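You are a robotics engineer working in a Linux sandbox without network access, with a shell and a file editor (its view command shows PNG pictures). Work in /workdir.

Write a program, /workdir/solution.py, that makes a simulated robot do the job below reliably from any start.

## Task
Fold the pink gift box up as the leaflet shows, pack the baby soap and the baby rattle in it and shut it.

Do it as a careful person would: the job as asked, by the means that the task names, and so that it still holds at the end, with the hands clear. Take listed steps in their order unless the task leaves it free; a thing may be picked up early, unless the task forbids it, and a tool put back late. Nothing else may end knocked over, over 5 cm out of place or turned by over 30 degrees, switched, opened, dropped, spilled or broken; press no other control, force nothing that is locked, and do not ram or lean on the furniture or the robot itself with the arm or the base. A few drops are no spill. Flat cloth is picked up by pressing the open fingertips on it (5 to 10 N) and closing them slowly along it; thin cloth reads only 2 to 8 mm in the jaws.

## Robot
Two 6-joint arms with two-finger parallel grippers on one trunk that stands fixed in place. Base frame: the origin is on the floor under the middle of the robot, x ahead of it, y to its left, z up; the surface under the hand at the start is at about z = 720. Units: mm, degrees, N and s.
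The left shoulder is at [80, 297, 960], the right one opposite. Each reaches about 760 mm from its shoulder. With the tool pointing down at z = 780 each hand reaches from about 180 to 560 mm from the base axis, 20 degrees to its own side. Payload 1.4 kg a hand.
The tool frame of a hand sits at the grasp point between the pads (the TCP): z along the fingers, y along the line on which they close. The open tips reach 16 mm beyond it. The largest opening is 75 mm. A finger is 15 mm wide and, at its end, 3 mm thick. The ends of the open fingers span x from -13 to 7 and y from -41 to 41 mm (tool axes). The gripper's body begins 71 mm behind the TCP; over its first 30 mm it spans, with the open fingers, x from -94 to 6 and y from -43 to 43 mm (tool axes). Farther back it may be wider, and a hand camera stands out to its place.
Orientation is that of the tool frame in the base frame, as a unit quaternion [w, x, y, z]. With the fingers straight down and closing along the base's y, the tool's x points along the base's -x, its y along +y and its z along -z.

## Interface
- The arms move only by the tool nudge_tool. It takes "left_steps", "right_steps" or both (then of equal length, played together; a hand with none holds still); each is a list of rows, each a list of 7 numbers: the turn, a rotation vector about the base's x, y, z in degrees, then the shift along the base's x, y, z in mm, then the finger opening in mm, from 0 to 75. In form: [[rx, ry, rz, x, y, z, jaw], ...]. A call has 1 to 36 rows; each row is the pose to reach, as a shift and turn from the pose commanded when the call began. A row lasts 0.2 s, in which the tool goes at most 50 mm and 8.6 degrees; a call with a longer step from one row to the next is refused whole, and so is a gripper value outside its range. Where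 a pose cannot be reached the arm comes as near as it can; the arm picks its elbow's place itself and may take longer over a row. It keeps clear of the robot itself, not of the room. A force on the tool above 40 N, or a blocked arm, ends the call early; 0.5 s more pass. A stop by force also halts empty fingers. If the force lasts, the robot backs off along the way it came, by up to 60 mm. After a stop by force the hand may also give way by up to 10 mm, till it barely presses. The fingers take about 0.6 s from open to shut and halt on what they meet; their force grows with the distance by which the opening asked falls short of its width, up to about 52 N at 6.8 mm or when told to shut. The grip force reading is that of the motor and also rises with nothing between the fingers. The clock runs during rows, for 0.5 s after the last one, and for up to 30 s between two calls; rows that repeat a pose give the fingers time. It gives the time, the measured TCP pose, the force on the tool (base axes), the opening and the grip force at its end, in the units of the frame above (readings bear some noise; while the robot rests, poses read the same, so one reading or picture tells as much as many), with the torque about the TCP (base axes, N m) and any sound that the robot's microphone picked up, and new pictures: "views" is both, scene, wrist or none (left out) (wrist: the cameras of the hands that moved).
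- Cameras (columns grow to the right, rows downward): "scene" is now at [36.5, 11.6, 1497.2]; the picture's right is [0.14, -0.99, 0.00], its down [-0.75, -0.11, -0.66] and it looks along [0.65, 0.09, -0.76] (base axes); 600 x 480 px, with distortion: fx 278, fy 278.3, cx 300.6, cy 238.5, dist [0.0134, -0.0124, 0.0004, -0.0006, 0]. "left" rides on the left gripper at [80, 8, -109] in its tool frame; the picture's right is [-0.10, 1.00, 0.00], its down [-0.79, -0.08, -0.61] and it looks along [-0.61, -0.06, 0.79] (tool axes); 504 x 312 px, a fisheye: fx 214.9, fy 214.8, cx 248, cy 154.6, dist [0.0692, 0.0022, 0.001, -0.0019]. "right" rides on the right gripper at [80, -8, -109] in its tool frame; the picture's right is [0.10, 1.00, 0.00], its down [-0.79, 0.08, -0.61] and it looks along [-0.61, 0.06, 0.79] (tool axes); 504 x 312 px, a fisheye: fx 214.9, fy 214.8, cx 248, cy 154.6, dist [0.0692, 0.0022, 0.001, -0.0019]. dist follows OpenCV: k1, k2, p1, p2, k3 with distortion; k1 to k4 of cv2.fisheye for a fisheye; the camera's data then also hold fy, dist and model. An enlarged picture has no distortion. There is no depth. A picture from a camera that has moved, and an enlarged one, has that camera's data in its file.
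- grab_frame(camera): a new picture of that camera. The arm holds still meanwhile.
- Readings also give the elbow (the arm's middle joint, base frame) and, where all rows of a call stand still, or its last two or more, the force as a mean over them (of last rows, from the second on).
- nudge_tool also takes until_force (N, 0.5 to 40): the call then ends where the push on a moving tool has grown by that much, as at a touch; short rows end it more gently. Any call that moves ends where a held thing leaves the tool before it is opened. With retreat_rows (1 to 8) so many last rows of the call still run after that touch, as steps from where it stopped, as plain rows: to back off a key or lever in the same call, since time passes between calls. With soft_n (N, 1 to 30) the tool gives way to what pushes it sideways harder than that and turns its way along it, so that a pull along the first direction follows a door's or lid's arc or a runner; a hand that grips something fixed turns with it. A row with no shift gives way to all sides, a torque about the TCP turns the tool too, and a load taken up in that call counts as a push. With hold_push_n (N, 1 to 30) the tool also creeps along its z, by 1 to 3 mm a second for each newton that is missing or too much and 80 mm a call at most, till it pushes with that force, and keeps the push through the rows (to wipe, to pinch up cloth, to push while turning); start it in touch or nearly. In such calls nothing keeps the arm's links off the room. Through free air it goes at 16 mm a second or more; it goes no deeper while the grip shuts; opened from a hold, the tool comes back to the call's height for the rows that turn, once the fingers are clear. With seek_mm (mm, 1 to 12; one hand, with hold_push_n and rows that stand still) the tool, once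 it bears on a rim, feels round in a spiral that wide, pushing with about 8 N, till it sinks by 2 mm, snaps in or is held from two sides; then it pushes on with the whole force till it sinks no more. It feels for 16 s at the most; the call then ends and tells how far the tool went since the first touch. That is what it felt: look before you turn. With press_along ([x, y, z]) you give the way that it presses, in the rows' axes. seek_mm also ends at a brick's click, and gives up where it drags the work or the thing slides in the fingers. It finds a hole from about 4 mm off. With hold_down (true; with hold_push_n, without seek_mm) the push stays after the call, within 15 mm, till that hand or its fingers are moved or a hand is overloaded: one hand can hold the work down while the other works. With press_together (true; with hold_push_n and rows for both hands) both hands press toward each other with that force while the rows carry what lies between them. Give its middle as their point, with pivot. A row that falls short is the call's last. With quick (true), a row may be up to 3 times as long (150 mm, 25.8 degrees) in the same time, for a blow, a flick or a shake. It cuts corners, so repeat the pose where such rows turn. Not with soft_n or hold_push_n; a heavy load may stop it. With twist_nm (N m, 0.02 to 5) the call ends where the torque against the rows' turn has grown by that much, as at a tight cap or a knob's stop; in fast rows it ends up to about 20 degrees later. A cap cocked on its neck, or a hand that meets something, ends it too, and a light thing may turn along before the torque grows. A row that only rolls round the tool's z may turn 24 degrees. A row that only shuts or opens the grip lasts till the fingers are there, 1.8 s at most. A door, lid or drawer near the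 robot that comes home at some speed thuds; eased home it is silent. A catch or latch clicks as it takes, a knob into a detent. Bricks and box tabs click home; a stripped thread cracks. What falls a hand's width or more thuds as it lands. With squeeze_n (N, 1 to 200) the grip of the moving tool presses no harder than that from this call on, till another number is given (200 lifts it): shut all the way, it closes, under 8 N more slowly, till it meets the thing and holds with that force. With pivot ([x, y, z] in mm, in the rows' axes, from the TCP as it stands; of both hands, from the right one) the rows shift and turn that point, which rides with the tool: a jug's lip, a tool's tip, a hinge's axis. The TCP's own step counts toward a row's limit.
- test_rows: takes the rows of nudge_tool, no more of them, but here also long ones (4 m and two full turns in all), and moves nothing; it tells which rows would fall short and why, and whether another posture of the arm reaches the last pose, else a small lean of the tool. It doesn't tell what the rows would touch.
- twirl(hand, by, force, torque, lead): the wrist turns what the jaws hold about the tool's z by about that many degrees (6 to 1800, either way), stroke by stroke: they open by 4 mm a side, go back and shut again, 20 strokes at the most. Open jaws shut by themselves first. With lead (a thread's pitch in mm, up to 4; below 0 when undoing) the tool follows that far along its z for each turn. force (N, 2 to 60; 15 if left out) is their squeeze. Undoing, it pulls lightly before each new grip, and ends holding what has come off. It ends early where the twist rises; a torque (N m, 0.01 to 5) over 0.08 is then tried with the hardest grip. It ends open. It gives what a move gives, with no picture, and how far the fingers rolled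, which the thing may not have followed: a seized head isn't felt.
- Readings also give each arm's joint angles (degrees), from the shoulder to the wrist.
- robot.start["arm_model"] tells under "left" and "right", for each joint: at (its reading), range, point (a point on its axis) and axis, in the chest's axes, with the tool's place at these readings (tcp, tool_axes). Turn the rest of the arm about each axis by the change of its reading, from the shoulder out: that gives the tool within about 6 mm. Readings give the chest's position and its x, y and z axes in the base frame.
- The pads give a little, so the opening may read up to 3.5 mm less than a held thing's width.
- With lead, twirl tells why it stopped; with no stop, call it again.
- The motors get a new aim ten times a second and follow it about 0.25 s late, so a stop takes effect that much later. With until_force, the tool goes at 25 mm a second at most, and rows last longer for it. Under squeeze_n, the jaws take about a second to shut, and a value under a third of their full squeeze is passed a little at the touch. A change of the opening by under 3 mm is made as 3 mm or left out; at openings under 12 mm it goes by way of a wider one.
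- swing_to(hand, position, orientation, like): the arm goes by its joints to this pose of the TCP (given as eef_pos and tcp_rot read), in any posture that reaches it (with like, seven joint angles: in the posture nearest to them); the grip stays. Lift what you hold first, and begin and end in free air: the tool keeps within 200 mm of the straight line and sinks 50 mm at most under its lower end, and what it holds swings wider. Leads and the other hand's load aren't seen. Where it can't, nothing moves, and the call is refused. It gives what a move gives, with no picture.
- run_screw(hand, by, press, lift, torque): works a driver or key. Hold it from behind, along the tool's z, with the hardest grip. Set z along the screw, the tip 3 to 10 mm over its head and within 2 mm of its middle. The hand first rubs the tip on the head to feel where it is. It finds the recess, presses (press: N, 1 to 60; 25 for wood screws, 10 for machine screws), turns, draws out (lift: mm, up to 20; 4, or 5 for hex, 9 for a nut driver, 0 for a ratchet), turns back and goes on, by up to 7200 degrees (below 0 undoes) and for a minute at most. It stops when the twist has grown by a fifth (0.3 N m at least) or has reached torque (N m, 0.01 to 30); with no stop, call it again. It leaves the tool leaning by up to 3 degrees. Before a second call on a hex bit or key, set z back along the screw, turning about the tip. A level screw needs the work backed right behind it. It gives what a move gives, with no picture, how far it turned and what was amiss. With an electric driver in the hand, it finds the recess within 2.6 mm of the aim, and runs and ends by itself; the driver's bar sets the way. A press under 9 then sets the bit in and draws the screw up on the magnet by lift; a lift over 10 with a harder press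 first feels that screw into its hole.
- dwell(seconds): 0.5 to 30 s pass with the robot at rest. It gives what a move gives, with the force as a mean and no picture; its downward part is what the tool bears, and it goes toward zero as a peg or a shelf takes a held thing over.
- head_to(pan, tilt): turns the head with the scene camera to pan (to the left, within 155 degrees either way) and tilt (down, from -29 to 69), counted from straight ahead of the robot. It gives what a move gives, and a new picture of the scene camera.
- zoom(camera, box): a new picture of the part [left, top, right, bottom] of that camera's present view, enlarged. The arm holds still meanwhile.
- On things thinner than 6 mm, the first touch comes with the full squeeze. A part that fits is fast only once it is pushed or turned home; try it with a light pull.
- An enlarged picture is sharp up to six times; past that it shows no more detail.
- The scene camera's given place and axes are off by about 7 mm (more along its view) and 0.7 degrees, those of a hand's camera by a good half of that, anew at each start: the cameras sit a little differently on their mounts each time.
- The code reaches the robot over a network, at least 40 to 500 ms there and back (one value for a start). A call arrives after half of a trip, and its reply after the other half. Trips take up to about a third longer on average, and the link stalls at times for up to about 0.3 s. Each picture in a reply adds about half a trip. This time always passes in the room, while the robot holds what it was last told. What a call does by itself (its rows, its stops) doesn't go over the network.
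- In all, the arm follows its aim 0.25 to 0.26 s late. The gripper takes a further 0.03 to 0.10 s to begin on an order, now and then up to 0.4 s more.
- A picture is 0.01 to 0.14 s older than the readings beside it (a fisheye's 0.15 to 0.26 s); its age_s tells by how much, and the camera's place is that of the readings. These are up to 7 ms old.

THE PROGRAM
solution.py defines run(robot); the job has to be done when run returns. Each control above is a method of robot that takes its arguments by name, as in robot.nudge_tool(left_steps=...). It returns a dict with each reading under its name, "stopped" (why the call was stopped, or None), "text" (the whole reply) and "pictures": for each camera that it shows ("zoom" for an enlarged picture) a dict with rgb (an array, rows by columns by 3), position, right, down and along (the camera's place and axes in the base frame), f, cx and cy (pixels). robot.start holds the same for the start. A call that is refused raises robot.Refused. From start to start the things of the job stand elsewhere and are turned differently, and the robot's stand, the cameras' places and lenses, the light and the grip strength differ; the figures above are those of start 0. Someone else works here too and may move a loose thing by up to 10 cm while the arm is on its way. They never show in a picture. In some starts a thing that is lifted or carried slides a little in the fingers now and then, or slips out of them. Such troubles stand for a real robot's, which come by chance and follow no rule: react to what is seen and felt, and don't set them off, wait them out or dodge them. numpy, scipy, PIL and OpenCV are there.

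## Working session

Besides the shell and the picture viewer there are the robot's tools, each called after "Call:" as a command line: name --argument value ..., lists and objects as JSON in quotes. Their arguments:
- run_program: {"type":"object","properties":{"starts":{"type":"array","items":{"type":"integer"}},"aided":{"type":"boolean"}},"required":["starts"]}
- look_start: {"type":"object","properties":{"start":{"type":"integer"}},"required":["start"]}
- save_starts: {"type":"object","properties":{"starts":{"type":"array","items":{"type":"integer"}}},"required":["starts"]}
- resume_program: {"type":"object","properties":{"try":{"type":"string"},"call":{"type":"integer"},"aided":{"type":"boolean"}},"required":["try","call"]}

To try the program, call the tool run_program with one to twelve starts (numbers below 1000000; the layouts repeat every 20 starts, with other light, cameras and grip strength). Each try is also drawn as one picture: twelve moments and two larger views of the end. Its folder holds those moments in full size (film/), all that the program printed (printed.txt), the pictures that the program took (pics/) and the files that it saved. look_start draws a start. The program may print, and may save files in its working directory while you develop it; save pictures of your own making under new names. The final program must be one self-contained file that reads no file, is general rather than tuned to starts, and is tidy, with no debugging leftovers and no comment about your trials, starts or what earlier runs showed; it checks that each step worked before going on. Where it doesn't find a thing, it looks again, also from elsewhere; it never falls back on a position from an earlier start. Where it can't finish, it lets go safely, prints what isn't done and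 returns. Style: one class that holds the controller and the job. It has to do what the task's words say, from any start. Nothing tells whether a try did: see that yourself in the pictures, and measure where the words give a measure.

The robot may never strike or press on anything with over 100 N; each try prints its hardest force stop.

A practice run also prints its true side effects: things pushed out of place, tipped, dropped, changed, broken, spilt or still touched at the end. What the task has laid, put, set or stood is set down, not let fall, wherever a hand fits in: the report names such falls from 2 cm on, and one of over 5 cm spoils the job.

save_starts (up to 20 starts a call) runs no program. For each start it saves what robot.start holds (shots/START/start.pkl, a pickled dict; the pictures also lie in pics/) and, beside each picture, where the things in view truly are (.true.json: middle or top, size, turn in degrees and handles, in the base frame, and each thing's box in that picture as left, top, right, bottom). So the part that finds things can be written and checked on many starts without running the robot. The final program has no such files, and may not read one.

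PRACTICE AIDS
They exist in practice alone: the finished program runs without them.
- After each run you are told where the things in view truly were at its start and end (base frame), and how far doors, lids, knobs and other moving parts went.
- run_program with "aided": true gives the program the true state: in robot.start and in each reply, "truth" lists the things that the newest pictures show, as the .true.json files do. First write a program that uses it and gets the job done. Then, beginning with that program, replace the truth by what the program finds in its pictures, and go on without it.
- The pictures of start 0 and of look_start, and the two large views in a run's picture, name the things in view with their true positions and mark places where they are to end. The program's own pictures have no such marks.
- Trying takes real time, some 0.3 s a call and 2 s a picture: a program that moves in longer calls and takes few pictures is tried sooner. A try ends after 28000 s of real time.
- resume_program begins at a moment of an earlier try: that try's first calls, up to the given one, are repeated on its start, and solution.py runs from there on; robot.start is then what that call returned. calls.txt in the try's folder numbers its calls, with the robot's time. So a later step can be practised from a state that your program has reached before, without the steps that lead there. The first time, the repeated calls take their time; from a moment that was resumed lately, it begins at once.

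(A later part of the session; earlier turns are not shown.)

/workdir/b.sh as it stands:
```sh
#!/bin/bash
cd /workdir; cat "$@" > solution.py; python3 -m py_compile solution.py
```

```bash
cd /workdir; cat src/30_fold.py
```

```text
    # Holding and moving the box

    def hover(self, hand, pose):
        """Swing to a pose of the box frame, and make sure from there that the box still lies as it did."""
        self.swing(hand, self.placed(pose))
        place = self.place
        self.look(hand)
        if abs(self.place - place).max() > 15:
            raise RuntimeError('the box has been moved')

    def rise(self, hand, height=100):
        """Take the load off the hand and lift it to at least this height."""
        unloaded = vary(hand.way, force=ZERO)
        self.go(hand, [unloaded, vary(unloaded, UP * max(0, TABLE + height - unloaded.p[2]))], speed=15)

    def hold(self, hand, pose):
        """Press the card to the table."""
        unloaded = vary(pose, force=ZERO)
        self.hover(hand, backed(unloaded, 85))
        self.work(hand, [vary(unloaded, UP * 10)], speed=15)
        self.work(hand, [unloaded, pose], speed=3)

    def drag_grips(self, goal):
        """Ways to press on the blank, best first, each with the change of place that it is good for.

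        To turn the blank takes both hands, far apart.
        """
        change = wrap(goal - self.place)
        if norm(change[:2]) < 30:
            fronts = [pressing((0, -150), 17), pressing((0, -95), 17), pressing((0, -95), 17, LEANING)]
            inside = [pressing((0, -10), 17, LEANING), pressing((0, 0), 17)]
            for front, back in product(fronts + inside if self.angles['front'] < 5 else inside,
                                       ((0, 230), (-55, 195), (55, 195), (-55, 150), (0, 135))):
                yield ([(self.left, front), (self.right, pressing(back, 17))],
                       np.r_[change[:2], np.clip(change[2], -20, 20)])
        for x, y, hand in product((0, -35, 35), (40, 0, 90, -50, 150), self.hands):
            yield [(hand, pressing((x, y), 19))], np.r_[capped(change[:2], 110), 0]

    def drag_blank(self, goal):
        """Press on the flat box and slide it toward the goal."""
        for grips, change in self.drag_grips(goal):
            if all(self.can_reach(hand, [self.placed(stop, place) for stop in (pose, backed(pose, 85))],
                                  raised_card(panel_frames(place, self.angles)))
                   for hand, pose in grips for place in (self.place, self.place + change)):
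                break
        else:
            return
        for hand, pose in grips:
            self.hold(hand, pose)
        pulls = {hand.name: capped(self.placed(pose, self.place + change).p - hand.way.p, 10) / 2
                 for hand, pose in grips}
        for share in (0.25, 0.5, 0.75, 1, 1, 1, 1):
            poses = [(hand, self.placed(pose, self.place + share * change)) for hand, pose in grips]
            self.play(*[(hand, self.line(hand, [vary(pose, force=pose.force + pulls[hand.name])] * 2))
                        for hand, pose in poses])
            pulls = {hand.name: capped(pulls[hand.name] + self.shortfall(hand) * [1, 1, 0] / 7, 13)
                     for hand, _ in grips}
        self.play(*[(hand, self.line(hand, [vary(pose, force=ZERO)])) for hand, pose in poses])
        self.place = self.place + change
        for hand, _ in grips:
            self.rise(hand)
            self.park(hand)
        self.look(slack=8)

    def carry_tray(self, goal):
        """Take the box by its finished front wall and slide it to the goal."""
        self.clamp_front(0)
        self.place = goal
        self.work(self.left, [astride_front(23, 10, squeeze=9)] * 2, speed=4, turning=2)
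        self.unclamp()
        self.park(self.left)
        self.look(slack=8)

    # Folding a panel with one hand

    def land(self, hand, name):
        """Set the open fingers down astride the crease and the panel; gives the inner one's inset."""
        inset = min(64, SPAN - 4 - width_to_edge(name, 0, 0, self.angles[name]))
        self.work(hand, [straddle(name, inset, -2.2, SPAN, lift=10)], speed=20)
        self.work(hand, [straddle(name, inset, -2.2, SPAN), straddle(name, inset, -2.2, SPAN, pin=21, press=6)], 3.4)
        return inset

    def pinch_up(self, hand, name):
        """Pinch a nearly flat panel's edge and roll the hand to lift it."""
        start, length, top = self.angles[name], FOLDS[name][2], 36
        edge = width_to_edge(name, 0, 0, start)
        inset = self.land(hand, name)
        self.work(hand, [straddle(name, inset, -2.2, inset + edge, squeeze=squeeze, pin=21, press=6)
                         for squeeze in (4, 9, 9)], squeeze_n=13 if start < 6 else 10)
        inset, poses = self.opening(hand) + TIP_GAP - edge, []
        for roll in np.linspace(-2.2, top, 11)[1:]:
            slope = np.degrees(np.arcsin(min(0.707, sind(start + 2) + inset * sind(roll) / length)))
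            poses.append(straddle(name, inset, roll, width_to_edge(name, inset, roll, roll + slope),
                                  squeeze=8, pin=27 - 4 * roll / top))
        self.work(hand, poses)
        self.work(hand, [straddle(name, inset, top, self.opening(hand) + TIP_GAP, pin=22),
                         straddle(name, inset, top - 8, SPAN, pin=19), straddle(name, inset, 8, SPAN, pin=17),
                         straddle(name, inset, 8, SPAN), straddle(name, inset, 8, SPAN, lift=8)], 8, 6)

    def sweep_over(self, hand, name, bend, seconds, most_press):
        """Push a raised panel over to `bend` and hold it; tells whether the fingers' span allowed that."""
        start, top = self.angles[name], 38
        inset = self.land(hand, name)
        in_full = inset > FOLDS[name][2] + 2 or bend < 127
        if not in_full:
            bend, seconds = min(bend, 145 if inset > 44 else 126), 0
        poses = []
        for k in np.linspace(0, 1, 9):
            roll = top * max(0, (k - 0.25) / 0.75)
            angle = start + (min(bend, 90 + top) - start) * k
            poses.append(straddle(name, inset, roll, width_to_edge(name, inset, roll, angle), pin=22, press=4 * k))
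        lever, over = inset * sind(top) + 1, []
        for angle in np.linspace(134, bend, 2 + int((bend - 136) / 6)) if bend > 134 else []:
            press = min(most_press, 8 + (angle - 134) * 0.67)
            x, z = lever * heading(angle) + CARD / 2 * heading(angle - 90) + [inset, -2.5]
            pose = straddle(name, inset, np.degrees(np.arctan2(z, x)), np.hypot(x, z), pin=27 - press, press=press)
            over.append(vary(pose, force=pose.force - 0.1 * press * np.r_[FOLDS[name][1], 0]))
        self.work(hand, poses + over + (poses + over)[-1:], squeeze_n=25)
        if seconds:
            self.wait(seconds)
        self.work(hand, over[-2::-1][::2] + poses[:1:-2] + [straddle(name, inset, 0, SPAN, pin=19),
                  straddle(name, inset, 0, SPAN), straddle(name, inset, 0, SPAN, lift=8)], 10, 6)
        return in_full

    def fold_up(self, hand, name, goal, bend, seconds=0, most_press=0):
        """Fold a panel, stage by stage, till it stays at the goal's angle or more."""
        ears = [other for other, panel in PANELS.items() if panel.parent == name]
        for stage in range(11):
            if stage == 0 or hand.adrift:
                self.rise(hand)
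                self.hover(hand, straddle(name, 20, -2.2, SPAN, lift=80))
            start = self.angles[name]
            if start >= goal:
                self.rise(hand)
                return
            self.unsure = {name: (start - 14, min(start + 70, 110)), **{ear: (-50, 5) for ear in ears if start > 55}}
            if start < 32:
                self.pinch_up(hand, name)
            elif self.sweep_over(hand, name, bend, seconds, most_press):
                bend, most_press = bend + 3, most_press + 2
            self.look(hand)
        raise RuntimeError(f'the {name} does not stay up')

    # Folding the ears

    def at_ear(self, name, angle, lever, jaw, facing, skew=0):
        """The fingers either side of where an ear would be at this angle, `lever` from its crease."""
        sx, sy = np.sign(PANELS[name].outline[0])
        lean, yaw = cosd(self.angles[PANELS[name].parent]), np.clip(angle, skew, 163)
        R = tool_axes(np.cross(-UP, facing * np.array([-sx * sind(yaw), sy * cosd(yaw), 0])))
        tips = [sx * (86.5 + 42 * lean - lever * sind(angle)), sy * (63.4 + lever * cosd(angle)),
                34 + lever * sind(angle) * lean]
        return way(tips - R @ TIP, R, jaw)

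    def reach_down(self, hand, name, pose):
        """Bring the fingers down round an ear; tells whether they have got there."""
        self.hover(hand, vary(pose, UP * 55))
        self.unsure = {PANELS[name].parent: (78, 98), name: (-50, 115)}
        self.work(hand, [vary(pose, UP * 55), pose], speed=12)
        return self.shortfall(hand)[2] > -8

    def fork_ear(self, hand, name):
        """Take an ear loosely between the fingers and swing it far past square.

        The wrist cannot turn that far with a near ear that leans outward, which takes two goes.
        """
        start = self.angles[name]
        if 'left' in name:
            facing, lever, skew, bend, back = 1, 45, 0, 163, 96
        elif start < -8:
            facing, lever, skew, bend, back = 1, 45, 0, 58, 30
        else:
            facing, lever, skew, bend, back = -1, 36, 32, 163, 96

        def fork(angle, jaw):
            return self.at_ear(name, angle, lever, jaw, facing, skew)

        if self.reach_down(hand, name, fork(start, 44)):
            start = max(start, skew)
            self.work(hand, [fork(start, 6)] * 2)
            self.work(hand, [fork(angle, 6) for angle in np.r_[np.linspace(start, bend, 10), bend, bend,
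                                                               np.linspace(bend, back, 6)]], 12, 7.5)
            self.work(hand, [fork(back - 12, 26)], turning=7.5)

    def pinch_ear(self, hand, name, bend):
        """Take the corner between an ear and its side in the fingers and squeeze it together."""
        def pinch(angle, reach):
            half = 90 - angle / 2
            jaw = min(OPEN, 2 * reach * sind(half) + CARD / cosd(half) - TIP_GAP)
            return self.at_ear(name, 180 - half, reach * cosd(half) - 6, jaw, 1 if 'left' in name else -1)

        start = self.angles[name]
        if self.reach_down(hand, name, vary(pinch(start, 26), jaw=OPEN)):
            poses = [pinch(*stage) for stage in np.linspace((start, 30), (bend, 42), 10)]
            self.work(hand, poses + poses[-1:], squeeze_n=25)
            self.work(hand, poses[-2:0:-2] + [vary(pinch(85, 26), jaw=OPEN)], 10, 6)

    def fold_ear(self, hand, name):
        """Swing an ear in, then pinch its crease till it stays square; swinging alone leaves it short of that."""
        bend = 161
        for _ in range(7):
            if self.angles[name] > 85.5:
                return
            most = 82 if self.angles[name] < 62 else 115
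            if self.angles[name] < 62:
                self.fork_ear(hand, name)
            else:
                self.pinch_ear(hand, name, bend)
                bend = min(bend + 4, 172)
            self.rise(hand, 105)
            self.look(hand)
            self.angles[name] = min(self.angles[name], most)
        raise RuntimeError(f'the {name} does not stay in')

    # Folding the front wall

    def push_over(self):
        """Wedge a finger under the inner wall, stand it up with the front wall and tip it over the ears."""
        hand, top, inner = self.left, self.angles['top'], self.angles['inner']

        def push(front, top, inner, overlap, force):
            edge, along, normal = along_panels((front, 53.2), (top, 6.7), (inner, 51.1))
            if front + top + inner < 45:
                along, normal = heading(135), heading(45)
            return profile(np.maximum(edge - overlap * along - 2 * normal, [-np.inf, 5]), 45, 46.2, force * normal)

        edge = along_panels((self.angles['front'], 53.2), (top, 6.7), (inner, 51.1))[0][0]
        self.hover(hand, profile((edge - 25, 70), 45, 46.2))
        self.unsure = ROLLED
        self.work(hand, [profile((edge - 15, 7), 45, 46.2)], speed=15)
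        self.work(hand, [profile((edge - 5, 5), 45, 46.2), push(0, top, inner, 12, 0.5)], speed=4)
        self.work(hand, [push(front, top, inner, overlap, force)
                         for front, overlap, force in ((8, 14, 2), (16, 17, 2.5), (30, 22, 3))])
        self.work(hand, [push(front, top, inner, 26, 3.3) for front in (45, 60, 75, 90)])
        self.work(hand, [push(90, angle, inner, 26, 9) for angle in np.linspace(top, 90, 7)])
        self.work(hand, [push(90, 90, inner + 15, 26, 9)] * 6)
        self.work(hand, [push(front, angle, inner, 26, force) for front, angle, force
                         in ((90, 70, 5), (90, 45, 2), (70, 45, 1), (45, 45, 0), (30, 45, 0))], speed=10)

    def roll_over(self):
        """Stand the front wall up and draw the inner wall down toward it."""
        hand = self.left

        def fingers(outer, inner, force=(0, 0)):
            y, z = np.subtract(inner, outer)
            pose = profile(outer, np.degrees(np.arctan2(z, y)), np.hypot(y, z), force, at=int(outer[1] > 35))
            return vary(pose, [-38, 0, 0])

        def pushing(outer, force=(0, 0)):
            return fingers(outer, outer + SPAN * heading(45), force)

        self.swing(hand, self.placed(pushing((-140, 60))))
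        self.angles.update(front=90, top=82, inner=98)
        self.unsure = ROLLED
        self.work(hand, [pushing((-118, 22)), pushing((-100, 24), (2, 1)), pushing((-92, 29), (3, 2)),
                         pushing((-80, 36), (5, 2)), pushing((-69, 40), (7, 0))])
        self.work(hand, [fingers((-68.2, 36), (-26, 72), (6.5, 0)), fingers((-68.2, 36), (-27, 57), (4, -3))],
                  squeeze_n=45)
        self.work(hand, [fingers((-68.2, 34), (-30, 43), (3, -5)), fingers((-68.2, 30), (-35, 30), (3, -7))])
        self.work(hand, [fingers((-68.2, 27), (-37, 27), (3, -5))] * 2)

    def squeeze_front(self):
        """Squeeze the two walls together, lower down if the tabs stick on the base; then bear down on them."""
        hand = self.left
        for height in (19, 13, 9):
            self.set_jaw(hand, 22)
            self.work(hand, [vary(profile((-68.2, height), 0, 23.2, (2, 0)), [-38, 0, 0])] * 2, speed=3)
            self.set_jaw(hand, 0, 5)
            self.wait(5)
            if self.opening(hand) < 11:
                break
        self.work(hand, [vary(profile((-68.2, height), 0, 10.2, (0, -22), at=0), [-38, 0, 0], jaw=0)] * 2)

    def press_tabs(self):
        """Prop the inner wall against the ears with the right hand, and pinch its top down with the left."""
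        left, right = self.hands

        def prop(inward=0, up=0, lift=0, back=0, jaw=21):
            pose = profile([0, 5 + lift] - back * heading(-50), 40, 22, end=-1)
            return vary(moved(pose, (50, -42, 0), -10), force=[0, -inward, up], jaw=jaw)

        def cap(inward=0, up=0, lift=0, back=0, jaw=39):
            return vary(profile((-68.2 - back, 19.5 + lift), 65, 40, (inward, up), at=-1), [-15, 0, 0], jaw=jaw)

        free = vary(right.way, force=ZERO)
        self.go(right, [free, backed(free, 110)], speed=12)
        self.work(right, [prop(back=125)], 12, 7)
        self.work(right, [prop(lift=3, back=15)], speed=12)
        self.work(right, [prop(3.5, 0, lift=3)] * 2 + [prop(6, -8), prop(8, -21)], speed=4)
        self.go(left, [vary(left.way, force=ZERO)] * 2)
        self.set_jaw(left, 24, 4)
        self.go(left, [vary(left.way, UP * 50)], speed=10)
        self.work(left, [cap(lift=25, back=25)], 12, 7)
        self.work(left, [cap(lift=8, back=3), cap(3, -4), cap(11, -18)], speed=4)
        strokes = [(right, prop(16, -14)), (left, cap(12, -23)), (left, cap(12, -23, jaw=35.5)),
                   (right, prop(8, -16)), (left, cap(10, -20))]
        for hand, pose in strokes * 3:
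            if 'click' not in self.heard:
                self.work(hand, [pose] * 3)
        self.together([cap(3, -14)] * 2, [prop()] * 2)
        self.work(right, [prop(back=3, jaw=6), prop(back=14, jaw=6)], speed=4)
        self.work(right, [prop(back=125, jaw=6)], speed=12)
        self.work(left, [cap(), cap(), cap(lift=8, back=6, jaw=44), cap(lift=55, back=45, jaw=44)], speed=12)

    # Raising the back wall and the lid

    def lift_lid(self):
        """Take the lid by its flap and lift it, so that a finger fits under it afterwards."""
        hand, flap = self.right, self.angles['flap']

        def grip(back, width, lift=0, force=0):
            lean = max(-18, 90 - back - flap)
            point, _, normal = along_panels((back, 175.9), (90 - back - lean, 22 + lift))
            return profile(point - normal * width / 2, lean, width, force * heading(90 - back), at=0, end=-1)

        start = self.angles['back']
        self.hover(hand, grip(start, 35, 45))
        self.unsure = {'back': (0, 45), 'lid': (0, 20)}
        self.work(hand, [grip(start, 35), grip(start, 2.4), grip(start, 2.4)], speed=12, squeeze_n=25)
        self.work(hand, [grip(back, 2.4, force=0.7 + back / 90) for back in np.r_[np.linspace(start, 50, 6), [50] * 3]],
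                  16, 6)
        self.work(hand, [grip(35, 2.4), grip(20, 2.4), grip(20, 35), grip(20, 35, 45)], 16, 6)
        self.work(hand, [profile((-290, 140), 20, 5.2, end=-1)], speed=20)
        self.look(hand)

    def raise_back(self):
        """Wedge the fingers under the lid and push it up till the back wall meets the ears."""
        hand, start, lid = self.right, self.angles['back'], self.angles['lid']

        def fingers(upper_tip, force):
            return profile(upper_tip - 5.2 * heading(55), 55, 5.2, force, at=0, end=-1)

        def wedge(back, overlap, force, gap=0):
            tip = along_panels((back, 53.1), (lid, 122.8))[0] - overlap * heading(126) - 3 * heading(36) - [gap, 0]
            return fingers(np.maximum(tip, [-np.inf, 8.5]), force * heading(36))

        def push(back, force, bent=0, gap=0):
            point, _, normal = along_panels((back, 53.1), (lid + bent, 85))
            return fingers(point - normal * (3 + gap), force * normal)

        self.swing(hand, self.placed(vary(wedge(start, 16, 0, 45), UP * 50)))
        self.unsure = RAISED
        self.work(hand, [wedge(start, 16, 0, 25), wedge(start, 16, 0)], speed=8)
        self.work(hand, [wedge(start + 6, 20, 1), wedge(start + 14, 26, 1.4), wedge(max(40, start + 20), 33, 1.6),
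                         wedge(max(54, start + 25), 33, 1.8)], speed=8)
        self.work(hand, [push(back, 2.2) for back in (65, 75, 85, 90)] + [push(90, 2.6, bent=8)], speed=10)
        self.wait(5)
        self.work(hand, [push(80, 1.5), push(65, 0.5), push(54, 0), push(44, 0, gap=50)], speed=12)

    def clamp_front(self, force):
        """Grip the front wall and bear down, against the tipping that raising the lid brings."""
        self.hover(self.left, astride_front(85, 36))
        self.work(self.left, [astride_front(22, 36)], speed=15)
        self.work(self.left, [astride_front(22, 10, squeeze=9)] * 2, squeeze_n=40)
        self.work(self.left, [vary(astride_front(22, 10, squeeze=9), force=-UP * force, at=TIP - [0, 45, 0])])

    def unclamp(self):
        unloaded = vary(self.left.way, force=ZERO)
        self.go(self.left, [unloaded, unloaded, vary(unloaded, jaw=36)])
        self.rise(self.left, 110)
```

```bash
cd /workdir; cat src/40_pack.py src/45_shut.py src/50_job.py
```

```text
    # Finding and carrying the things

    @staticmethod
    def find_thing(camera, thing, middle, reach):
        """Search a square of the table for the round mark on a thing, then for its outline round the mark.

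        The outline is told by a change of hue, since shadows and the table's joints change the brightness too.
        """
        grid = table_grid(*np.add.outer(middle, [-reach, reach]), 1, THINGS_TOP)
        pixels = project(camera, grid)
        rgb = sample(camera.rgb, pixels)
        tint = thing.tint(*np.moveaxis(rgb, 2, 0)) / (rgb.max(2) + 1)
        tint[sample(camera.clear, pixels) < 0.99] = np.nan
        inner, outer = (np.array([np.roll(tint, np.round(radius * heading(angle)).astype(int), (0, 1))
                                  for angle in range(0, 360, 20)]) for radius in thing.mark + np.array([-2.5, 2.5]))
        contrast = np.sort(np.nan_to_num(inner - outer), 0)[2:9].mean(0)
        x, y, _ = grid[np.unravel_index(contrast.argmax(), contrast.shape)]
        if contrast.max() < 0.13:
            return False
        probes = thing.outline[:, 1:3] + np.array([-4, -2, 2, 4])[:, None, None] * thing.outline[:, 5:]

        def support(yaw):
            pixels = project(camera, laid_at(probes, (x, y, yaw), thing.rim))
            colour = np.log(sample(camera.rgb, pixels) + 8)
            colour -= 0.85 * colour.mean(2, keepdims=True)
            step = np.linalg.norm(colour[:2] - colour[:1:-1], axis=2)
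            return np.mean(np.tanh(step / 0.25) * sample(camera.clear, pixels).min(0))

        thing.place = np.array([x, y, max(range(-180, 180), key=support)])
        return True

    def locate(self, thing):
        """Find a thing with the scene camera; failing that, with the hands' cameras from above."""
        side = thing.hand.side
        squares = [] if thing.place is None else [(thing.place[:2], 120)]
        for middle, reach in squares + [((490, y * side), 270) for y in (300, 0, -300)]:
            camera = self.close_up(laid_at(reach * np.array(list(product((-1, 1), repeat=2))), (*middle, 0), 0))
            if self.find_thing(camera, thing, middle, reach):
                return
        for hand, y in product(self.hands[::side], (400, 160)):
            self.swing(hand, way([370, y * hand.side, TABLE + 240], DOWN, OPEN))
            self.wait(0.5)
            found = self.find_thing(self.camera(hand), thing, (470, y * hand.side), 270)
            self.park(hand)
            if found:
                return
        raise RuntimeError(f'the {thing.name} is not to be seen')

    def is_packed(self, thing):
        outline = laid_at(thing.outline[:, 1:3], thing.place, 0) - [*self.place[:2], TABLE]
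        x, y, _ = (outline @ turn(z=self.place[2])).T
        return abs(x).max() < 84 and y.min() > -63 and y.max() < 71

    def seats(self, thing):
        return [(*laid_at(np.array(seat[:2]), self.place, 0)[:2], self.place[2] + seat[2]) for seat in thing.seats]

    def stands(self, thing):
        """Ways to lay a thing down on the barest spot of table beside the workplace."""
        side, step = thing.hand.side, 3
        grid = table_grid((260, 540), (310, 490), step) * [1, side, 1]
        camera = self.close_up(grid)
        pixels = project(camera, grid)
        rgb = sample(camera.rgb, pixels)
        hue = rgb / (rgb.sum(2, keepdims=True) + 1)
        odd = (abs(hue - np.median(hue, (0, 1))).sum(2) > 0.07) | (sample(camera.clear, pixels) < 0.5)
        cost = cv2.blur(odd.astype(np.float32), (35, 45))
        cost += np.hypot(grid[..., 0] - 400, grid[..., 1] - 390 * side) / 2000
        inner = np.s_[22:-22, 22:-22]
        x, y, _ = grid[inner].reshape(-1, 3)[cost[inner].argmin()]
        offset = (thing.outline[:, 2].min() + thing.outline[:, 2].max()) / 2
        return [(*laid_at(np.array([0, -offset]), (x, y, yaw), 0)[:2], yaw)
                for yaw in (90, -90, 60, 120, -60, -120, 30, 150, -30, -150, 0, 180)]

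    def plan_carry(self, thing, goals):
        """A grip, a goal and a height to carry at with which the hand stays in reach and clear of all else.

        Tall things may stand behind this one, so the hand does not reach much beyond it.
        """
        hand, start = thing.hand, thing.place
        obstacles = np.vstack([raised_card(panel_frames(self.place, self.angles))] + [
            laid_at(other.outline[:, 1:3], other.place, THINGS_TOP + CARD)
            for other in self.things if other is not thing and other.place is not None])
        farthest = max(540, laid_at(thing.outline[:, 1:3], start, 0)[:, 0].max() + 30)
        for roll, pitch, (y, yaw, width) in product((0, 9, -9), (10, 0, 22, 34, 45, -15), thing.grips):
            R = turn(z=yaw) @ tool_axes([1, 0, 0]) @ turn(y=-pitch) @ turn(x=roll)
            height = 2.5 + 6 * abs(sind(pitch)) + (width + 12) / 2 * abs(sind(roll))
            grip = way([0, y, height] - R @ TIP, R, width + 12)
            pick = self.placed(vary(grip, jaw=min(OPEN, width + 36)), start)
            if (hull(pick) @ [1, 0, -0.3]).max() + 0.3 * TABLE > farthest or not self.can_reach(hand, [pick], obstacles):
                continue
            for goal in goals:
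                put = self.placed(grip, goal)
                tour = np.array([pick.p, put.p, PARKING * [1, hand.side, 1]])[:, :2]
                under = np.linspace(tour, np.roll(tour, 1, 0), 12).reshape(-1, 2)
                near = np.linalg.norm(obstacles[:, None, :2] - under, axis=2).min(1) < 100
                lift = UP * (obstacles[near, 2].max(initial=TABLE + 10) + 22 - TABLE)
                above = vary(vary(pick, lift) if lift[2] > 110 else backed(pick, 110), jaw=OPEN)
                stops = [put, vary(put, lift), vary(pick, lift), above, vary(pick, [8, 0, 0]), vary(pick, [8, 0, 60])]
                if self.can_reach(hand, stops, obstacles):
                    return SimpleNamespace(grip=grip, width=width, goal=goal, lift=lift, above=above)
        return None

    def touch_down(self, hand, pose, force):
        """Lower the hand to the pose, making up for its sideways lag, till it bears on something.

        Gives the pose at which it then stands without a load, and how far above the given one that is.
        """
        self.go(hand, [vary(pose, UP * 45), vary(pose, UP * 26)], speed=10)
        pose = vary(pose, capped(self.shortfall(hand) * [1, 1, 0], 10))
        self.go(hand, [vary(pose, UP * 8)])
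        self.go(hand, [vary(pose, force=-UP * force)] * 2, speed=3)
        floor = -self.shortfall(hand)[2]
        return vary(pose, UP * floor), floor

    def pick_up(self, thing, plan):
        """Look at the thing once more from close by, grip it and lift it; tells whether it was still there."""
        hand, seen, above = thing.hand, thing.place, plan.above
        self.swing(hand, vary(above, [min(0, 400 - above.p[0]), 0, max(0, TABLE + 150 - above.p[2])]))
        self.go(hand, [above], speed=15)
        self.wait(0.5)
        if not self.find_thing(self.camera(hand), thing, seen[:2], 70) or abs(wrap(thing.place - seen)).max() > 20:
            return False
        pick = self.placed(vary(plan.grip, jaw=min(OPEN, plan.width + 36)), thing.place)
        self.go(hand, [vary(pick, UP * 60)], speed=15)
        down, floor = self.touch_down(hand, vary(pick, -UP * 2.5), 8)
        if floor > 10:
            raise RuntimeError(f'the fingers have not got down beside the {thing.name}')
        self.go(hand, [vary(down, UP * 2.5)] * 2)
        self.set_jaw(hand, 0, squeeze_n=thing.squeeze)
        self.set_jaw(hand, 0, 4)
        self.check_grip(thing, plan)
        hand.loaded = True
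        self.go(hand, [vary(hand.way, UP * 15)], speed=4)
        self.go(hand, [vary(pick, plan.lift, jaw=0)], speed=12)
        self.check_grip(thing, plan)
        return True

    def check_grip(self, thing, plan):
        if abs(self.opening(thing.hand) - plan.width) > 6:
            raise RuntimeError(f'the {thing.name} is not between the fingers')

    def put_down(self, thing, plan):
        hand, put = thing.hand, self.placed(vary(plan.grip, jaw=0), plan.goal)
        self.swing(hand, vary(put, plan.lift))
        self.check_grip(thing, plan)
        down, _ = self.touch_down(hand, put, 4)
        self.go(hand, [vary(down, -UP)] * 2)
        hand.loaded, thing.place = False, np.array(plan.goal)
        self.set_jaw(hand, plan.grip.jaw, 4)
        self.go(hand, [vary(hand.way, UP * 25)], speed=5)
        self.go(hand, [vary(put, UP * max(70, plan.lift[2]), jaw=plan.grip.jaw)], speed=15)

    def carry(self, thing, into_box):
        """Move a thing into the box if that is asked and one grip will do, or else to a stand."""
        plan = into_box and self.plan_carry(thing, self.seats(thing)) or self.plan_carry(thing, self.stands(thing))
        if not plan:
            raise RuntimeError(f'the {thing.name} is out of reach')
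        if self.pick_up(thing, plan):
            self.put_down(thing, plan)
        self.park(thing.hand)

    # Shutting the lid

    @staticmethod
    def on_lid(back, lid, along, press=0.0, drag=0.0, at=-1.0, gap=0.0, heel=0.0):
        """The open right hand with its front fingertip `along` the lid and the other raised by `heel`."""
        point, outward, normal = along_panels((back, 53.1), (lid, along))
        lean = min(55, 180 - back - lid - heel)
        return profile(point - normal * (2 + gap) - SPAN * heading(lean), lean, SPAN,
                       press * normal + drag * outward, at=at, end=-1)

    def set_stop(self):
        """Bear down on the front wall with the upper finger of the left hand, the lower one before the wall."""
        hand, stop = self.left, profile((-72, 36.5), 62, 24, at=-1)
        self.hover(hand, vary(stop, [0, -35, 50]))
        for _ in range(3):
            self.work(hand, [vary(stop, [0, -20, 7])], speed=15)
            self.work(hand, [vary(stop, UP * 7)] * 2 + [stop, vary(stop, force=[0, 2, -10])], speed=3)
            if self.shortfall(hand)[2] < 8:
                self.work(hand, [vary(stop, force=[0, 4, -22])])
            if self.shortfall(hand)[2] < 8:
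                return stop
            self.work(hand, [vary(stop, [0, -20, -10])])
            stop = vary(stop, [0, 3, 0])
        raise RuntimeError('the left hand slips off the front wall')

    def lower_lid(self):
        """With the left hand as a stop at the front wall, push the lid over till its wings are in."""
        left, right, lid = self.left, self.right, self.angles['lid']
        stop = self.set_stop()
        self.unsure = {'flap': (10, 80)}
        self.swing(right, self.placed(self.on_lid(54, lid, 72, gap=45)))
        self.work(right, [self.on_lid(54, lid, 72)], speed=12)
        self.work(left, [vary(stop, force=[0, 7, -22])])
        self.work(right, [self.on_lid(back, max(lid, bent), 72, press, heel=4)
                          for back, bent, press in ((65, 5, 1), (75, 10, 1.5), (85, 16, 2), (90, 22, 2.4))])
        self.work(right, [self.on_lid(90, angle, 66.5 + angle / 4, 3, 1, heel=4) for angle in (30, 40, 50, 58)])
        _, y, z = self.fingertip(right, -1)
        along = 81 + np.clip(8 - (66.7 - y) * sind(58) - (z - 54.7) * cosd(58), -5, 15)
        self.work(right, [self.on_lid(90, 60, along, 3, 1, heel=heel) for heel in (4, 0)])
        self.work(right, [self.on_lid(90, 60, along, 6, at=0), self.pin_lid(60, 0)])
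        self.angles.update(back=90, lid=60)
        self.work(left, [vary(stop, force=[0, 4, -12]), stop, vary(stop, [0, -45, 15]), vary(stop, [0, -50, 62])], 12)

    def pin_lid(self, lid, flap):
        """The right hand pins the box at the lid's hinge, the harder the farther the flap is bent."""
        press = np.interp(flap, [80, 104], [9, 19])
        return self.on_lid(90, lid, 84, press, np.interp(flap, [80, 104], [-2, -1]), 1 - 4.4 / press)

    def check_pin(self):
        """Make sure that the right hand's rear finger is on the lid and that the lid is still half open."""
        rear, front = self.fingertip(self.right, -1), self.fingertip(self.right, 1)
        if rear[1] > 67 or rear[2] < 51 or front[2] < 85:
            raise RuntimeError('the right hand has slipped on the lid')

    def tuck_flap(self):
        """Bend the flap under with the left hand while the right lowers it past the front wall."""
        left, right, rest, lean = self.left, self.right, self.angles['flap'], 62

        def tuck(lid, flap, gap=0, share=1.0):
            point, _, normal = (v * [-1, 1] for v in along_panels((90, 53.1), (lid, 122.8), (flap, 36)))
            slope, ahead = lid + flap - 90, np.interp(flap, [rest, 80, 95, 104], [5, 14, 10, 0])
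            force = share * 0.17 * np.clip(flap - rest, 0, 0.4 * flap + 9) / cosd(ahead) * heading(slope + ahead - 90)
            tip = point - 3 * normal - np.interp(slope - lean, [-8, 8], [0, 5.2]) * heading(lean)
            return profile(tip - gap * heading(lean - 90), lean, 5.2, force, at=0)

        self.unsure = {'flap': (0, 110)}
        self.work(left, [vary(tuck(60, rest, 20), UP * 10), vary(tuck(60, rest), UP * 4)], speed=12)
        for low, high in ((rest, 75), (75, 90), (90, 104)):
            flaps = np.linspace(low, high, 6)[1:]
            self.together([tuck(60, flap) for flap in flaps], [self.pin_lid(60, flap) for flap in flaps], 99, 99)
            if high < 100:
                self.check_pin()
        for lids in np.split(np.linspace(61.5, 72, 8), 2):
            self.together([tuck(lid, 104.5) for lid in lids], [self.pin_lid(lid, 104) for lid in lids], 99, 99)
        self.together([tuck(72, 100, 3, share) for share in (0.7, 0.4, 0.1)]
                      + [vary(tuck(72, 100, gap, 0), UP * gap * 0.4) for gap in (12, 25, 45)],
                      [self.pin_lid(74, flap) for flap in (98, 90, 80, 80, 80, 80)], 99, 99)
        self.angles.update(lid=74, flap=98)

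    def press_lid(self):
        """Press the lid level, and once more after the back wall has settled against the wings."""
        for start in (78, 88):
            self.work(self.right, [self.on_lid(90, start, 84, 6, at=0), self.on_lid(90, 88, 84, 11, at=0)]
                      + [self.on_lid(87.5, 92.5, 84, 11, -2, at=0)] * 3)
            self.work(self.right, [self.on_lid(87.5, 92.5, 84), self.on_lid(87.5, 90, 84, gap=10)])
        self.work(self.right, [self.on_lid(87.5, 90, 84, gap=70)], speed=12)
        self.angles.update(back=88, lid=92, flap=87)

    # The job

    def centre_box(self, slack=(16, 25, 4)):
        """Slide the box to the workplace unless it lies near enough; if it is hard to move, less near will do."""
        for leeway in (1, 1, 1, 1.2, 1.5, 2, 2.5, 2.5):
            if (abs(wrap(self.place - WORKPLACE)) < leeway * np.array(slack)).all():
                return
            (self.carry_tray if self.angles['front'] > 84 else self.drag_blank)(WORKPLACE)
        raise RuntimeError('the box does not follow the hands')

    def get_bearings(self):
        for hand in self.hands:
            hand.views, hand.glimpses = [], []
        self.calibrate_scene()
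        self.calibrate(4)

    def make_room(self):
        """Lay the things aside, out of the way of the blank and of the hands that fold it."""
        for thing in self.things:
            for carried in range(6):
                self.locate(thing)
                if abs(thing.place[1]) > 345:
                    break
                if carried == 5:
                    raise RuntimeError(f'the {thing.name} is still in the way')
                self.carry(thing, into_box=False)

    def lay_out_blank(self):
        self.look(slack=8)
        self.centre_box((10, 12, 3))
        self.calibrate(len(SURVEY))

    def fold_sides(self):
        """Fold up both sides. The inner wall is lifted a little first, so that a finger fits under it later."""
        for name, *how in (('inner', 7, 124), ('right side', 88, 158, 6, 17), ('left side', 88, 158, 6, 17)):
            self.look()
            if self.angles[name] < how[0]:
                self.centre_box()
                self.fold_up(self.left, name, *how)
        self.park(self.left)

    def fold_ears(self):
        """Fold in the ears at each end with one hand, while the other holds the box."""
        for end, hand, holder, spot in (
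                ('back', self.right, self.left, pressing((0, -95), 17, LEANING)),
                ('front', self.left, self.right, pressing((0, 200), 16, jaw=OPEN))):
            self.look()
            self.centre_box()
            self.hold(holder, spot)
            for side in ('right', 'left'):
                self.fold_ear(hand, f'{side} {end} ear')
            self.park(hand)
            self.rise(holder)
            self.park(holder)

    def front_is_locked(self):
        self.look()
        return 'click' in self.heard and self.angles['front'] > 84

    def fold_front(self):
        """Raise the front wall, roll it over the ears and make sure that its tabs have clicked home."""
        if not self.front_is_locked():
            self.centre_box((10, 14, 4))
            self.hold(self.right, pressing((15, 22), 20, turn(z=19) @ tool_axes([-1, 0, 0]) @ turn(y=28)))
            self.heard = ''
            if self.angles['front'] < 20:
                self.push_over()
            self.roll_over()
            self.squeeze_front()
            if 'click' in self.heard:
                self.unclamp()
                self.rise(self.right)
            else:
                self.press_tabs()
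            self.park(self.right)
            self.park(self.left)
            if not self.front_is_locked():
                raise RuntimeError('the tabs have not clicked home')
        self.angles.update(dict.fromkeys(('front', 'right side', 'left side', 'right front ear', 'left front ear'), 90),
                           top=82, inner=98)

    def fold_wings_and_flap(self):
        for name, *how in (('right wing', 86, 158, 5, 10), ('left wing', 86, 158, 5, 10), ('flap', 55, 107, 7)):
            self.look()
            if self.angles[name] < how[0]:
                self.centre_box((14, 20, 3))
                self.fold_up(self.right, name, *how)
                self.park(self.right)

    def fold_back(self):
        """Raise the back wall. It springs back half way till the shut lid holds it."""
        self.look()
        self.centre_box((10, 12, 3))
        self.clamp_front(10)
        if self.angles['back'] + self.angles['lid'] < 10:
            self.lift_lid()
        self.raise_back()
        self.unclamp()
        self.park(self.left)
        self.park(self.right)
        self.look()
        if self.angles['back'] < 28:
            raise RuntimeError('the back wall has not come up')

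    def pack(self):
        for _ in range(8):
            self.look()
            self.centre_box((20, 25, 8))
            for thing in self.things:
                self.locate(thing)
            outside = [thing for thing in self.things if not self.is_packed(thing)]
            if not outside:
                return
            self.carry(outside[0], into_box=True)
        raise RuntimeError('the things do not lie in the box')

    def shut(self):
        """Lower the lid, tuck its flap in and press it home; then see that it stays so by itself."""
        self.look()
        if self.angles['back'] + self.angles['lid'] < 174:
            self.centre_box()
            self.lower_lid()
            self.look(self.left)
            self.check_pin()
            self.tuck_flap()
            self.look(self.left)
            if self.angles['flap'] < 72:
                raise RuntimeError('the flap has stayed outside')
            self.press_lid()
            self.park(self.left)
            self.park(self.right)
        self.wait(10)
        self.look()
        if self.angles['back'] + self.angles['lid'] < 174:
            raise RuntimeError('the lid does not stay shut')

    def let_go(self):
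        """From wherever the hands are: lower what they still carry, open them a little and draw them back."""
        for hand in self.hands:
            hand.q = self.readings(hand)
            hand.way = way(*true_pose(hand, hand.q), hand.way.jaw)
            hand.aim = hand.q, hand.way.jaw
        for hand in self.hands:
            loaded, hand.loaded = hand.loaded, False
            with suppress(RuntimeError, self.robot.Refused):
                if loaded and self.opening(hand) > 8:
                    self.go(hand, [vary(hand.way, UP * (TABLE + 21 - hand.way.p[2]))], until_force=12)
            with suppress(RuntimeError, self.robot.Refused):
                hand.q = self.readings(hand)
                grips = loaded or self.reply[hand.name + '_finger_force'] > 4
                hand.way = way(*true_pose(hand, hand.q), min(OPEN, self.opening(hand) + 14 * grips))
                self.set_jaw(hand, hand.way.jaw, 4)
                if hand.way.p[2] < TABLE + 170:
                    self.go(hand, [backed(hand.way, 40)])
                    self.rise(hand, 130)
        for hand in self.hands:
            with suppress(RuntimeError, self.robot.Refused):
                self.park(hand)

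    def run(self):
        steps = {'find the box': self.get_bearings, 'make room': self.make_room, 'lay out the blank': self.lay_out_blank,
                 'fold up the sides': self.fold_sides, 'fold in the ears': self.fold_ears,
                 'lock the front wall': self.fold_front, 'fold the wings and the flap': self.fold_wings_and_flap,
                 'raise the back wall': self.fold_back, 'pack the things': self.pack, 'shut the lid': self.shut}
        for number, (name, step) in enumerate(steps.items()):
            for _ in range(5):
                try:
                    step()
                    break
                except Exception as trouble:
                    print(f'Trouble in the step "{name}": {trouble}')
                    self.let_go()
            else:
                print('Not done:', '; '.join(list(steps)[number:]))
                return
        print('The box is folded, packed and shut.')


def run(robot):
    GiftBoxJob(robot).run()
```

```bash
cd /workdir; ls; ls runs 2>/dev/null | tail -15; cat dev/tr.sh; cat dev/tq.sh; cat b2.sh
```

```text
__pycache__
b.sh
b2.sh
dev
pics
runs
shots
solution.py
src
start0
064_start215
064_start216
064_start219
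065_start202
065_start206
065_start208
065_start210
065_start211
065_start212
065_start213
065_start215
065_start216
065_start217
065_start218
065_start219
#!/bin/bash
# tr.sh RUN FROM TO [grep]
awk -v a=$2 -v b=$3 '$1>=a && $1<=b' /workdir/runs/$1/trace.txt | egrep "${4:-.}" | sed 's/  */ /g; s/\[ /[/g; s/\. / /g; s/\.\]/]/g; s/top=82([0-9]*) //; s/inner=98([0-9]*) //' | cut -c1-${W:-190}
#!/bin/bash
# tq.sh RUN [grep]: compact trace
egrep "${2:-.}" /workdir/runs/$1/trace.txt | sed 's/  */ /g; s/\[ /[/g; s/\. / /g; s/\.\]/]/g; s/^\([0-9]*\) [0-9]* \([a-z]\)[a-z_]*:/\1 \2/' | cut -c1-${W:-170}
#!/bin/bash
cd /workdir; ./b.sh src/*.py dev/rec.py dev/trace.py "$@"
```

```bash
cd /workdir; W=170 dev/tr.sh 065_start212 728 760; echo ------; W=170 dev/tr.sh 065_start218 672 704
```

```text
728 1222 put_down:1443 l [-68 1 13][-6 2 5] j62 g0 F[0 1 0] [384 39 178] 
729 1224 put_down:1444 l [-71 3 34][-8 5 25] j62 g0 F[1 0 -2] [384 39 178] 
730 1225 put_down:1445 l [-67 1 88][-5 3 79] j62 g0 F[1 0 -2] [384 39 178] 
731 1229 carry:1454 l [106 -416 205][105 -340 204] j75 g0 F[-3 -1 2] [384 39 178] 
734 LOOK pack:1650 [1] err [1.2 0.4 0.2] lid=6(1) 
735 FIND locate:1332 baby soap scene True [423.8 55.9 -2 ] err [3.5 0.4 -1 ] true [420 38 732 -1 0]
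736 FIND locate:1332 baby rattle scene True [372 -391 88] err [2 1 -2] true [397 -392 729 90 0]
736 PLAN baby rattle (52, array([0 , 0 , 18.5]), array([-0., -0., -125]), array([344.3, 11.7, 158.2]), array([0 , 0 , 186.5]))
737 1234 pick_up:1412 r [-19 399 188][23 462 188] j75 g0 F[6 0 -1] [384 39 178] 
738 1235 pick_up:1413 r [-21 397 187][23 460 187] j75 g0 F[5 -1 -2] [384 39 178] 
740 FIND pick_up:1415 baby rattle right True [372 -391 90] err [2 1 0] true [397 -392 729 90 0]
741 1238 pick_up:1418 r [-17 397 61][25 461 61] j75 g0 F[-1 1 2] [384 39 178] 
742 1239 touch_down:1402 r [-16 397 25][25 461 25] j75 g0 F[0 0 3] [384 39 178] 
743 1241 touch_down:1404 r [-25 400 8][16 463 8] j75 g0 F[4 -2 1] [384 39 178] 
744 1242 touch_down:1405 r [-29 402 1][13 466 1] j75 g0 F[-2 -1 12] [384 39 178] 
745 1243 pick_up:1422 r [-24 399 1][17 463 1] j75 g0 F[-3 0 -2] [384 39 178] 
746 1249 pick_up:1423 r [-5 431 4][-4 432 4] j0 g0 F[-5 1 -2] [384 39 178] 
747 1250 pick_up:1424 r [-5 431 4][-4 432 4] j0 g0 F[-4 0 -2] [384 39 178] 
747 TROUBLE RuntimeError('the baby rattle is not between the fingers') ['pack:1657', 'carry:1452', 'pick_up:1425', 'check_grip:1434']
748 1251 let_go:1695 l [113 -416 205][110 -340 205] j75 g0 F[-4 0 0] [384 39 178] 
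749 1253 let_go:1695 r [-3 431 4][-3 432 4] j0 g0 F[-2 0 -2] [384 39 178] 
750 1255 let_go:1697 r [-5 432 42][-5 433 42] j0 g0 F[0 -1 -2] [384 39 178] 
751 1257 let_go:1698 r [-8 432 114][-7 433 114] j0 g0 F[1 0 -1] [384 39 178] 
752 1257 let_go:1701 l [111 -415 201][109 -339 202] j75 g0 F[3 1 -1] [384 39 178] 
753 1260 let_go:1701 r [79 423 206][78 499 207] j75 g0 F[-4 0 1] [384 39 178] 
756 LOOK pack:1650 [1] err [1.2 0.6 0.2] lid=6(1) 
757 FIND locate:1332 baby soap scene True [423.8 55.9 -2 ] err [3.5 0.4 -1 ] true [420 38 732 -1 0]
758 FIND locate:1332 baby rattle scene True [401 -485 100] err [3.1 2 -5 ] true [424 -480 729 105 0]
758 PLAN baby rattle (52, array([0 , 0 , 18.5]), array([-0., -0., -125]), array([344.3, 11.9, 158.2]), array([0 , 0 , 186.2]))
759 1265 pick_up:1412 r [-47 488 186][-18 559 186] j75 g0 F[5 -3 -2] [384 39 178] 
760 1265 pick_up:1413 r [-47 488 188][-17 558 188] j75 g0 F[6 -3 -2] [384 39 178] 
------
672 1160 unclamp:1293 l [-2 -84 91][-2 -47 92] j36 g0 F[0 0 -1] [378 37 -180] eBL=86.1 
673 1162 fold_back:1642 l [88 -422 206][86 -346 205] j75 g0 F[-3 -1 1] [378 37 -180] 
674 1165 fold_back:1643 r [86 417 205][87 493 204] j75 g0 F[1 0 -2] [378 37 -180] 
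677 LOOK fold_back:1644 [1] err [1.4 1.4 0.4] back=42(43) lid=3(1) 
680 LOOK pack:1650 [1] err [1.4 1.5 0.4] 
681 FIND locate:1332 baby soap scene True [389.5 392 89 ] err [0 -1 -1] true [407 393 729 90 0]
682 FIND locate:1332 baby rattle scene True [511 -347 -91] err [3 3.4 2 ] true [481 -349 729 -93 0]
682 PLAN baby soap (50, array([-2.5, -14.8, 24 ]), array([-0.8, -14.9, -88.8]), array([414.3, 56.2, 360.4]), array([0 , 0 , 77.5]))
683 1172 pick_up:1412 l [-3 -373 139][-2 -298 128] j75 g0 F[0 0 2] [378 37 -180] 
684 1173 pick_up:1413 l [-6 -374 120][-6 -299 109] j75 g0 F[-1 0 2] [378 37 -180] 
686 FIND pick_up:1415 baby soap left True [388.5 394 90 ] err [-1 1 0] true [407 393 729 90 0]
687 1176 pick_up:1418 l [-22 -390 71][-23 -314 60] j75 g0 F[4 1 1] [378 37 -180] 
688 1177 touch_down:1402 l [-23 -390 35][-24 -315 24] j75 g0 F[-1 0 1] [378 37 -180] 
689 1179 touch_down:1404 l [-31 -393 19][-32 -317 8] j75 g0 F[4 0 1] [378 37 -180] 
690 1180 touch_down:1405 l [-29 -392 12][-30 -317 2] j74 g0 F[0 -1 13] [378 37 -180] 
691 1181 pick_up:1422 l [-31 -391 13][-32 -316 3] j75 g0 F[0 0 -2] [378 37 -180] 
692 1184 pick_up:1423 l [-31 -380 11][-32 -328 4] j51 g6 F[-1 -1 0] [378 37 -180] 
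693 1186 pick_up:1424 l [-31 -380 11][-32 -328 4] j51 g6 F[-1 -1 0] [378 37 -180] 
694 1188 pick_up:1427 l [-33 -378 27][-34 -335 21] j42 g0 F[0 1 -2] [378 37 -180] 
694 TROUBLE RuntimeError('stopped in row 4 (left hand): the held thing left the tool; the commanded pose is now the measured one') ['pack:1657', 'carry:1452', 'pick_up:14
696 1190 let_go:1690 l [-33 -355 20][-33 -353 20] j0 g10 F[0 1 2] [378 37 -180] 
697 1192 let_go:1695 l [-33 -364 23][-33 -348 21] j14 g0 F[-1 1 5] [378 37 -180] 
698 1194 let_go:1697 l [-24 -359 59][-24 -343 57] j14 g0 F[-2 -1 -3] [378 37 -180] 
699 1195 let_go:1698 l [-27 -358 114][-28 -343 112] j14 g0 F[0 0 -2] [378 37 -180] 
700 1197 let_go:1695 r [91 423 208][91 499 208] j75 g0 F[0 -1 -2] [378 37 -180] 
702 1199 let_go:1701 l [83 -421 203][83 -345 202] j75 g0 F[2 1 -2] [378 37 -180] 
704 1201 let_go:1701 r [93 420 206][93 496 206] j75 g0 F[0 1 1] [378 37 -180] 
```

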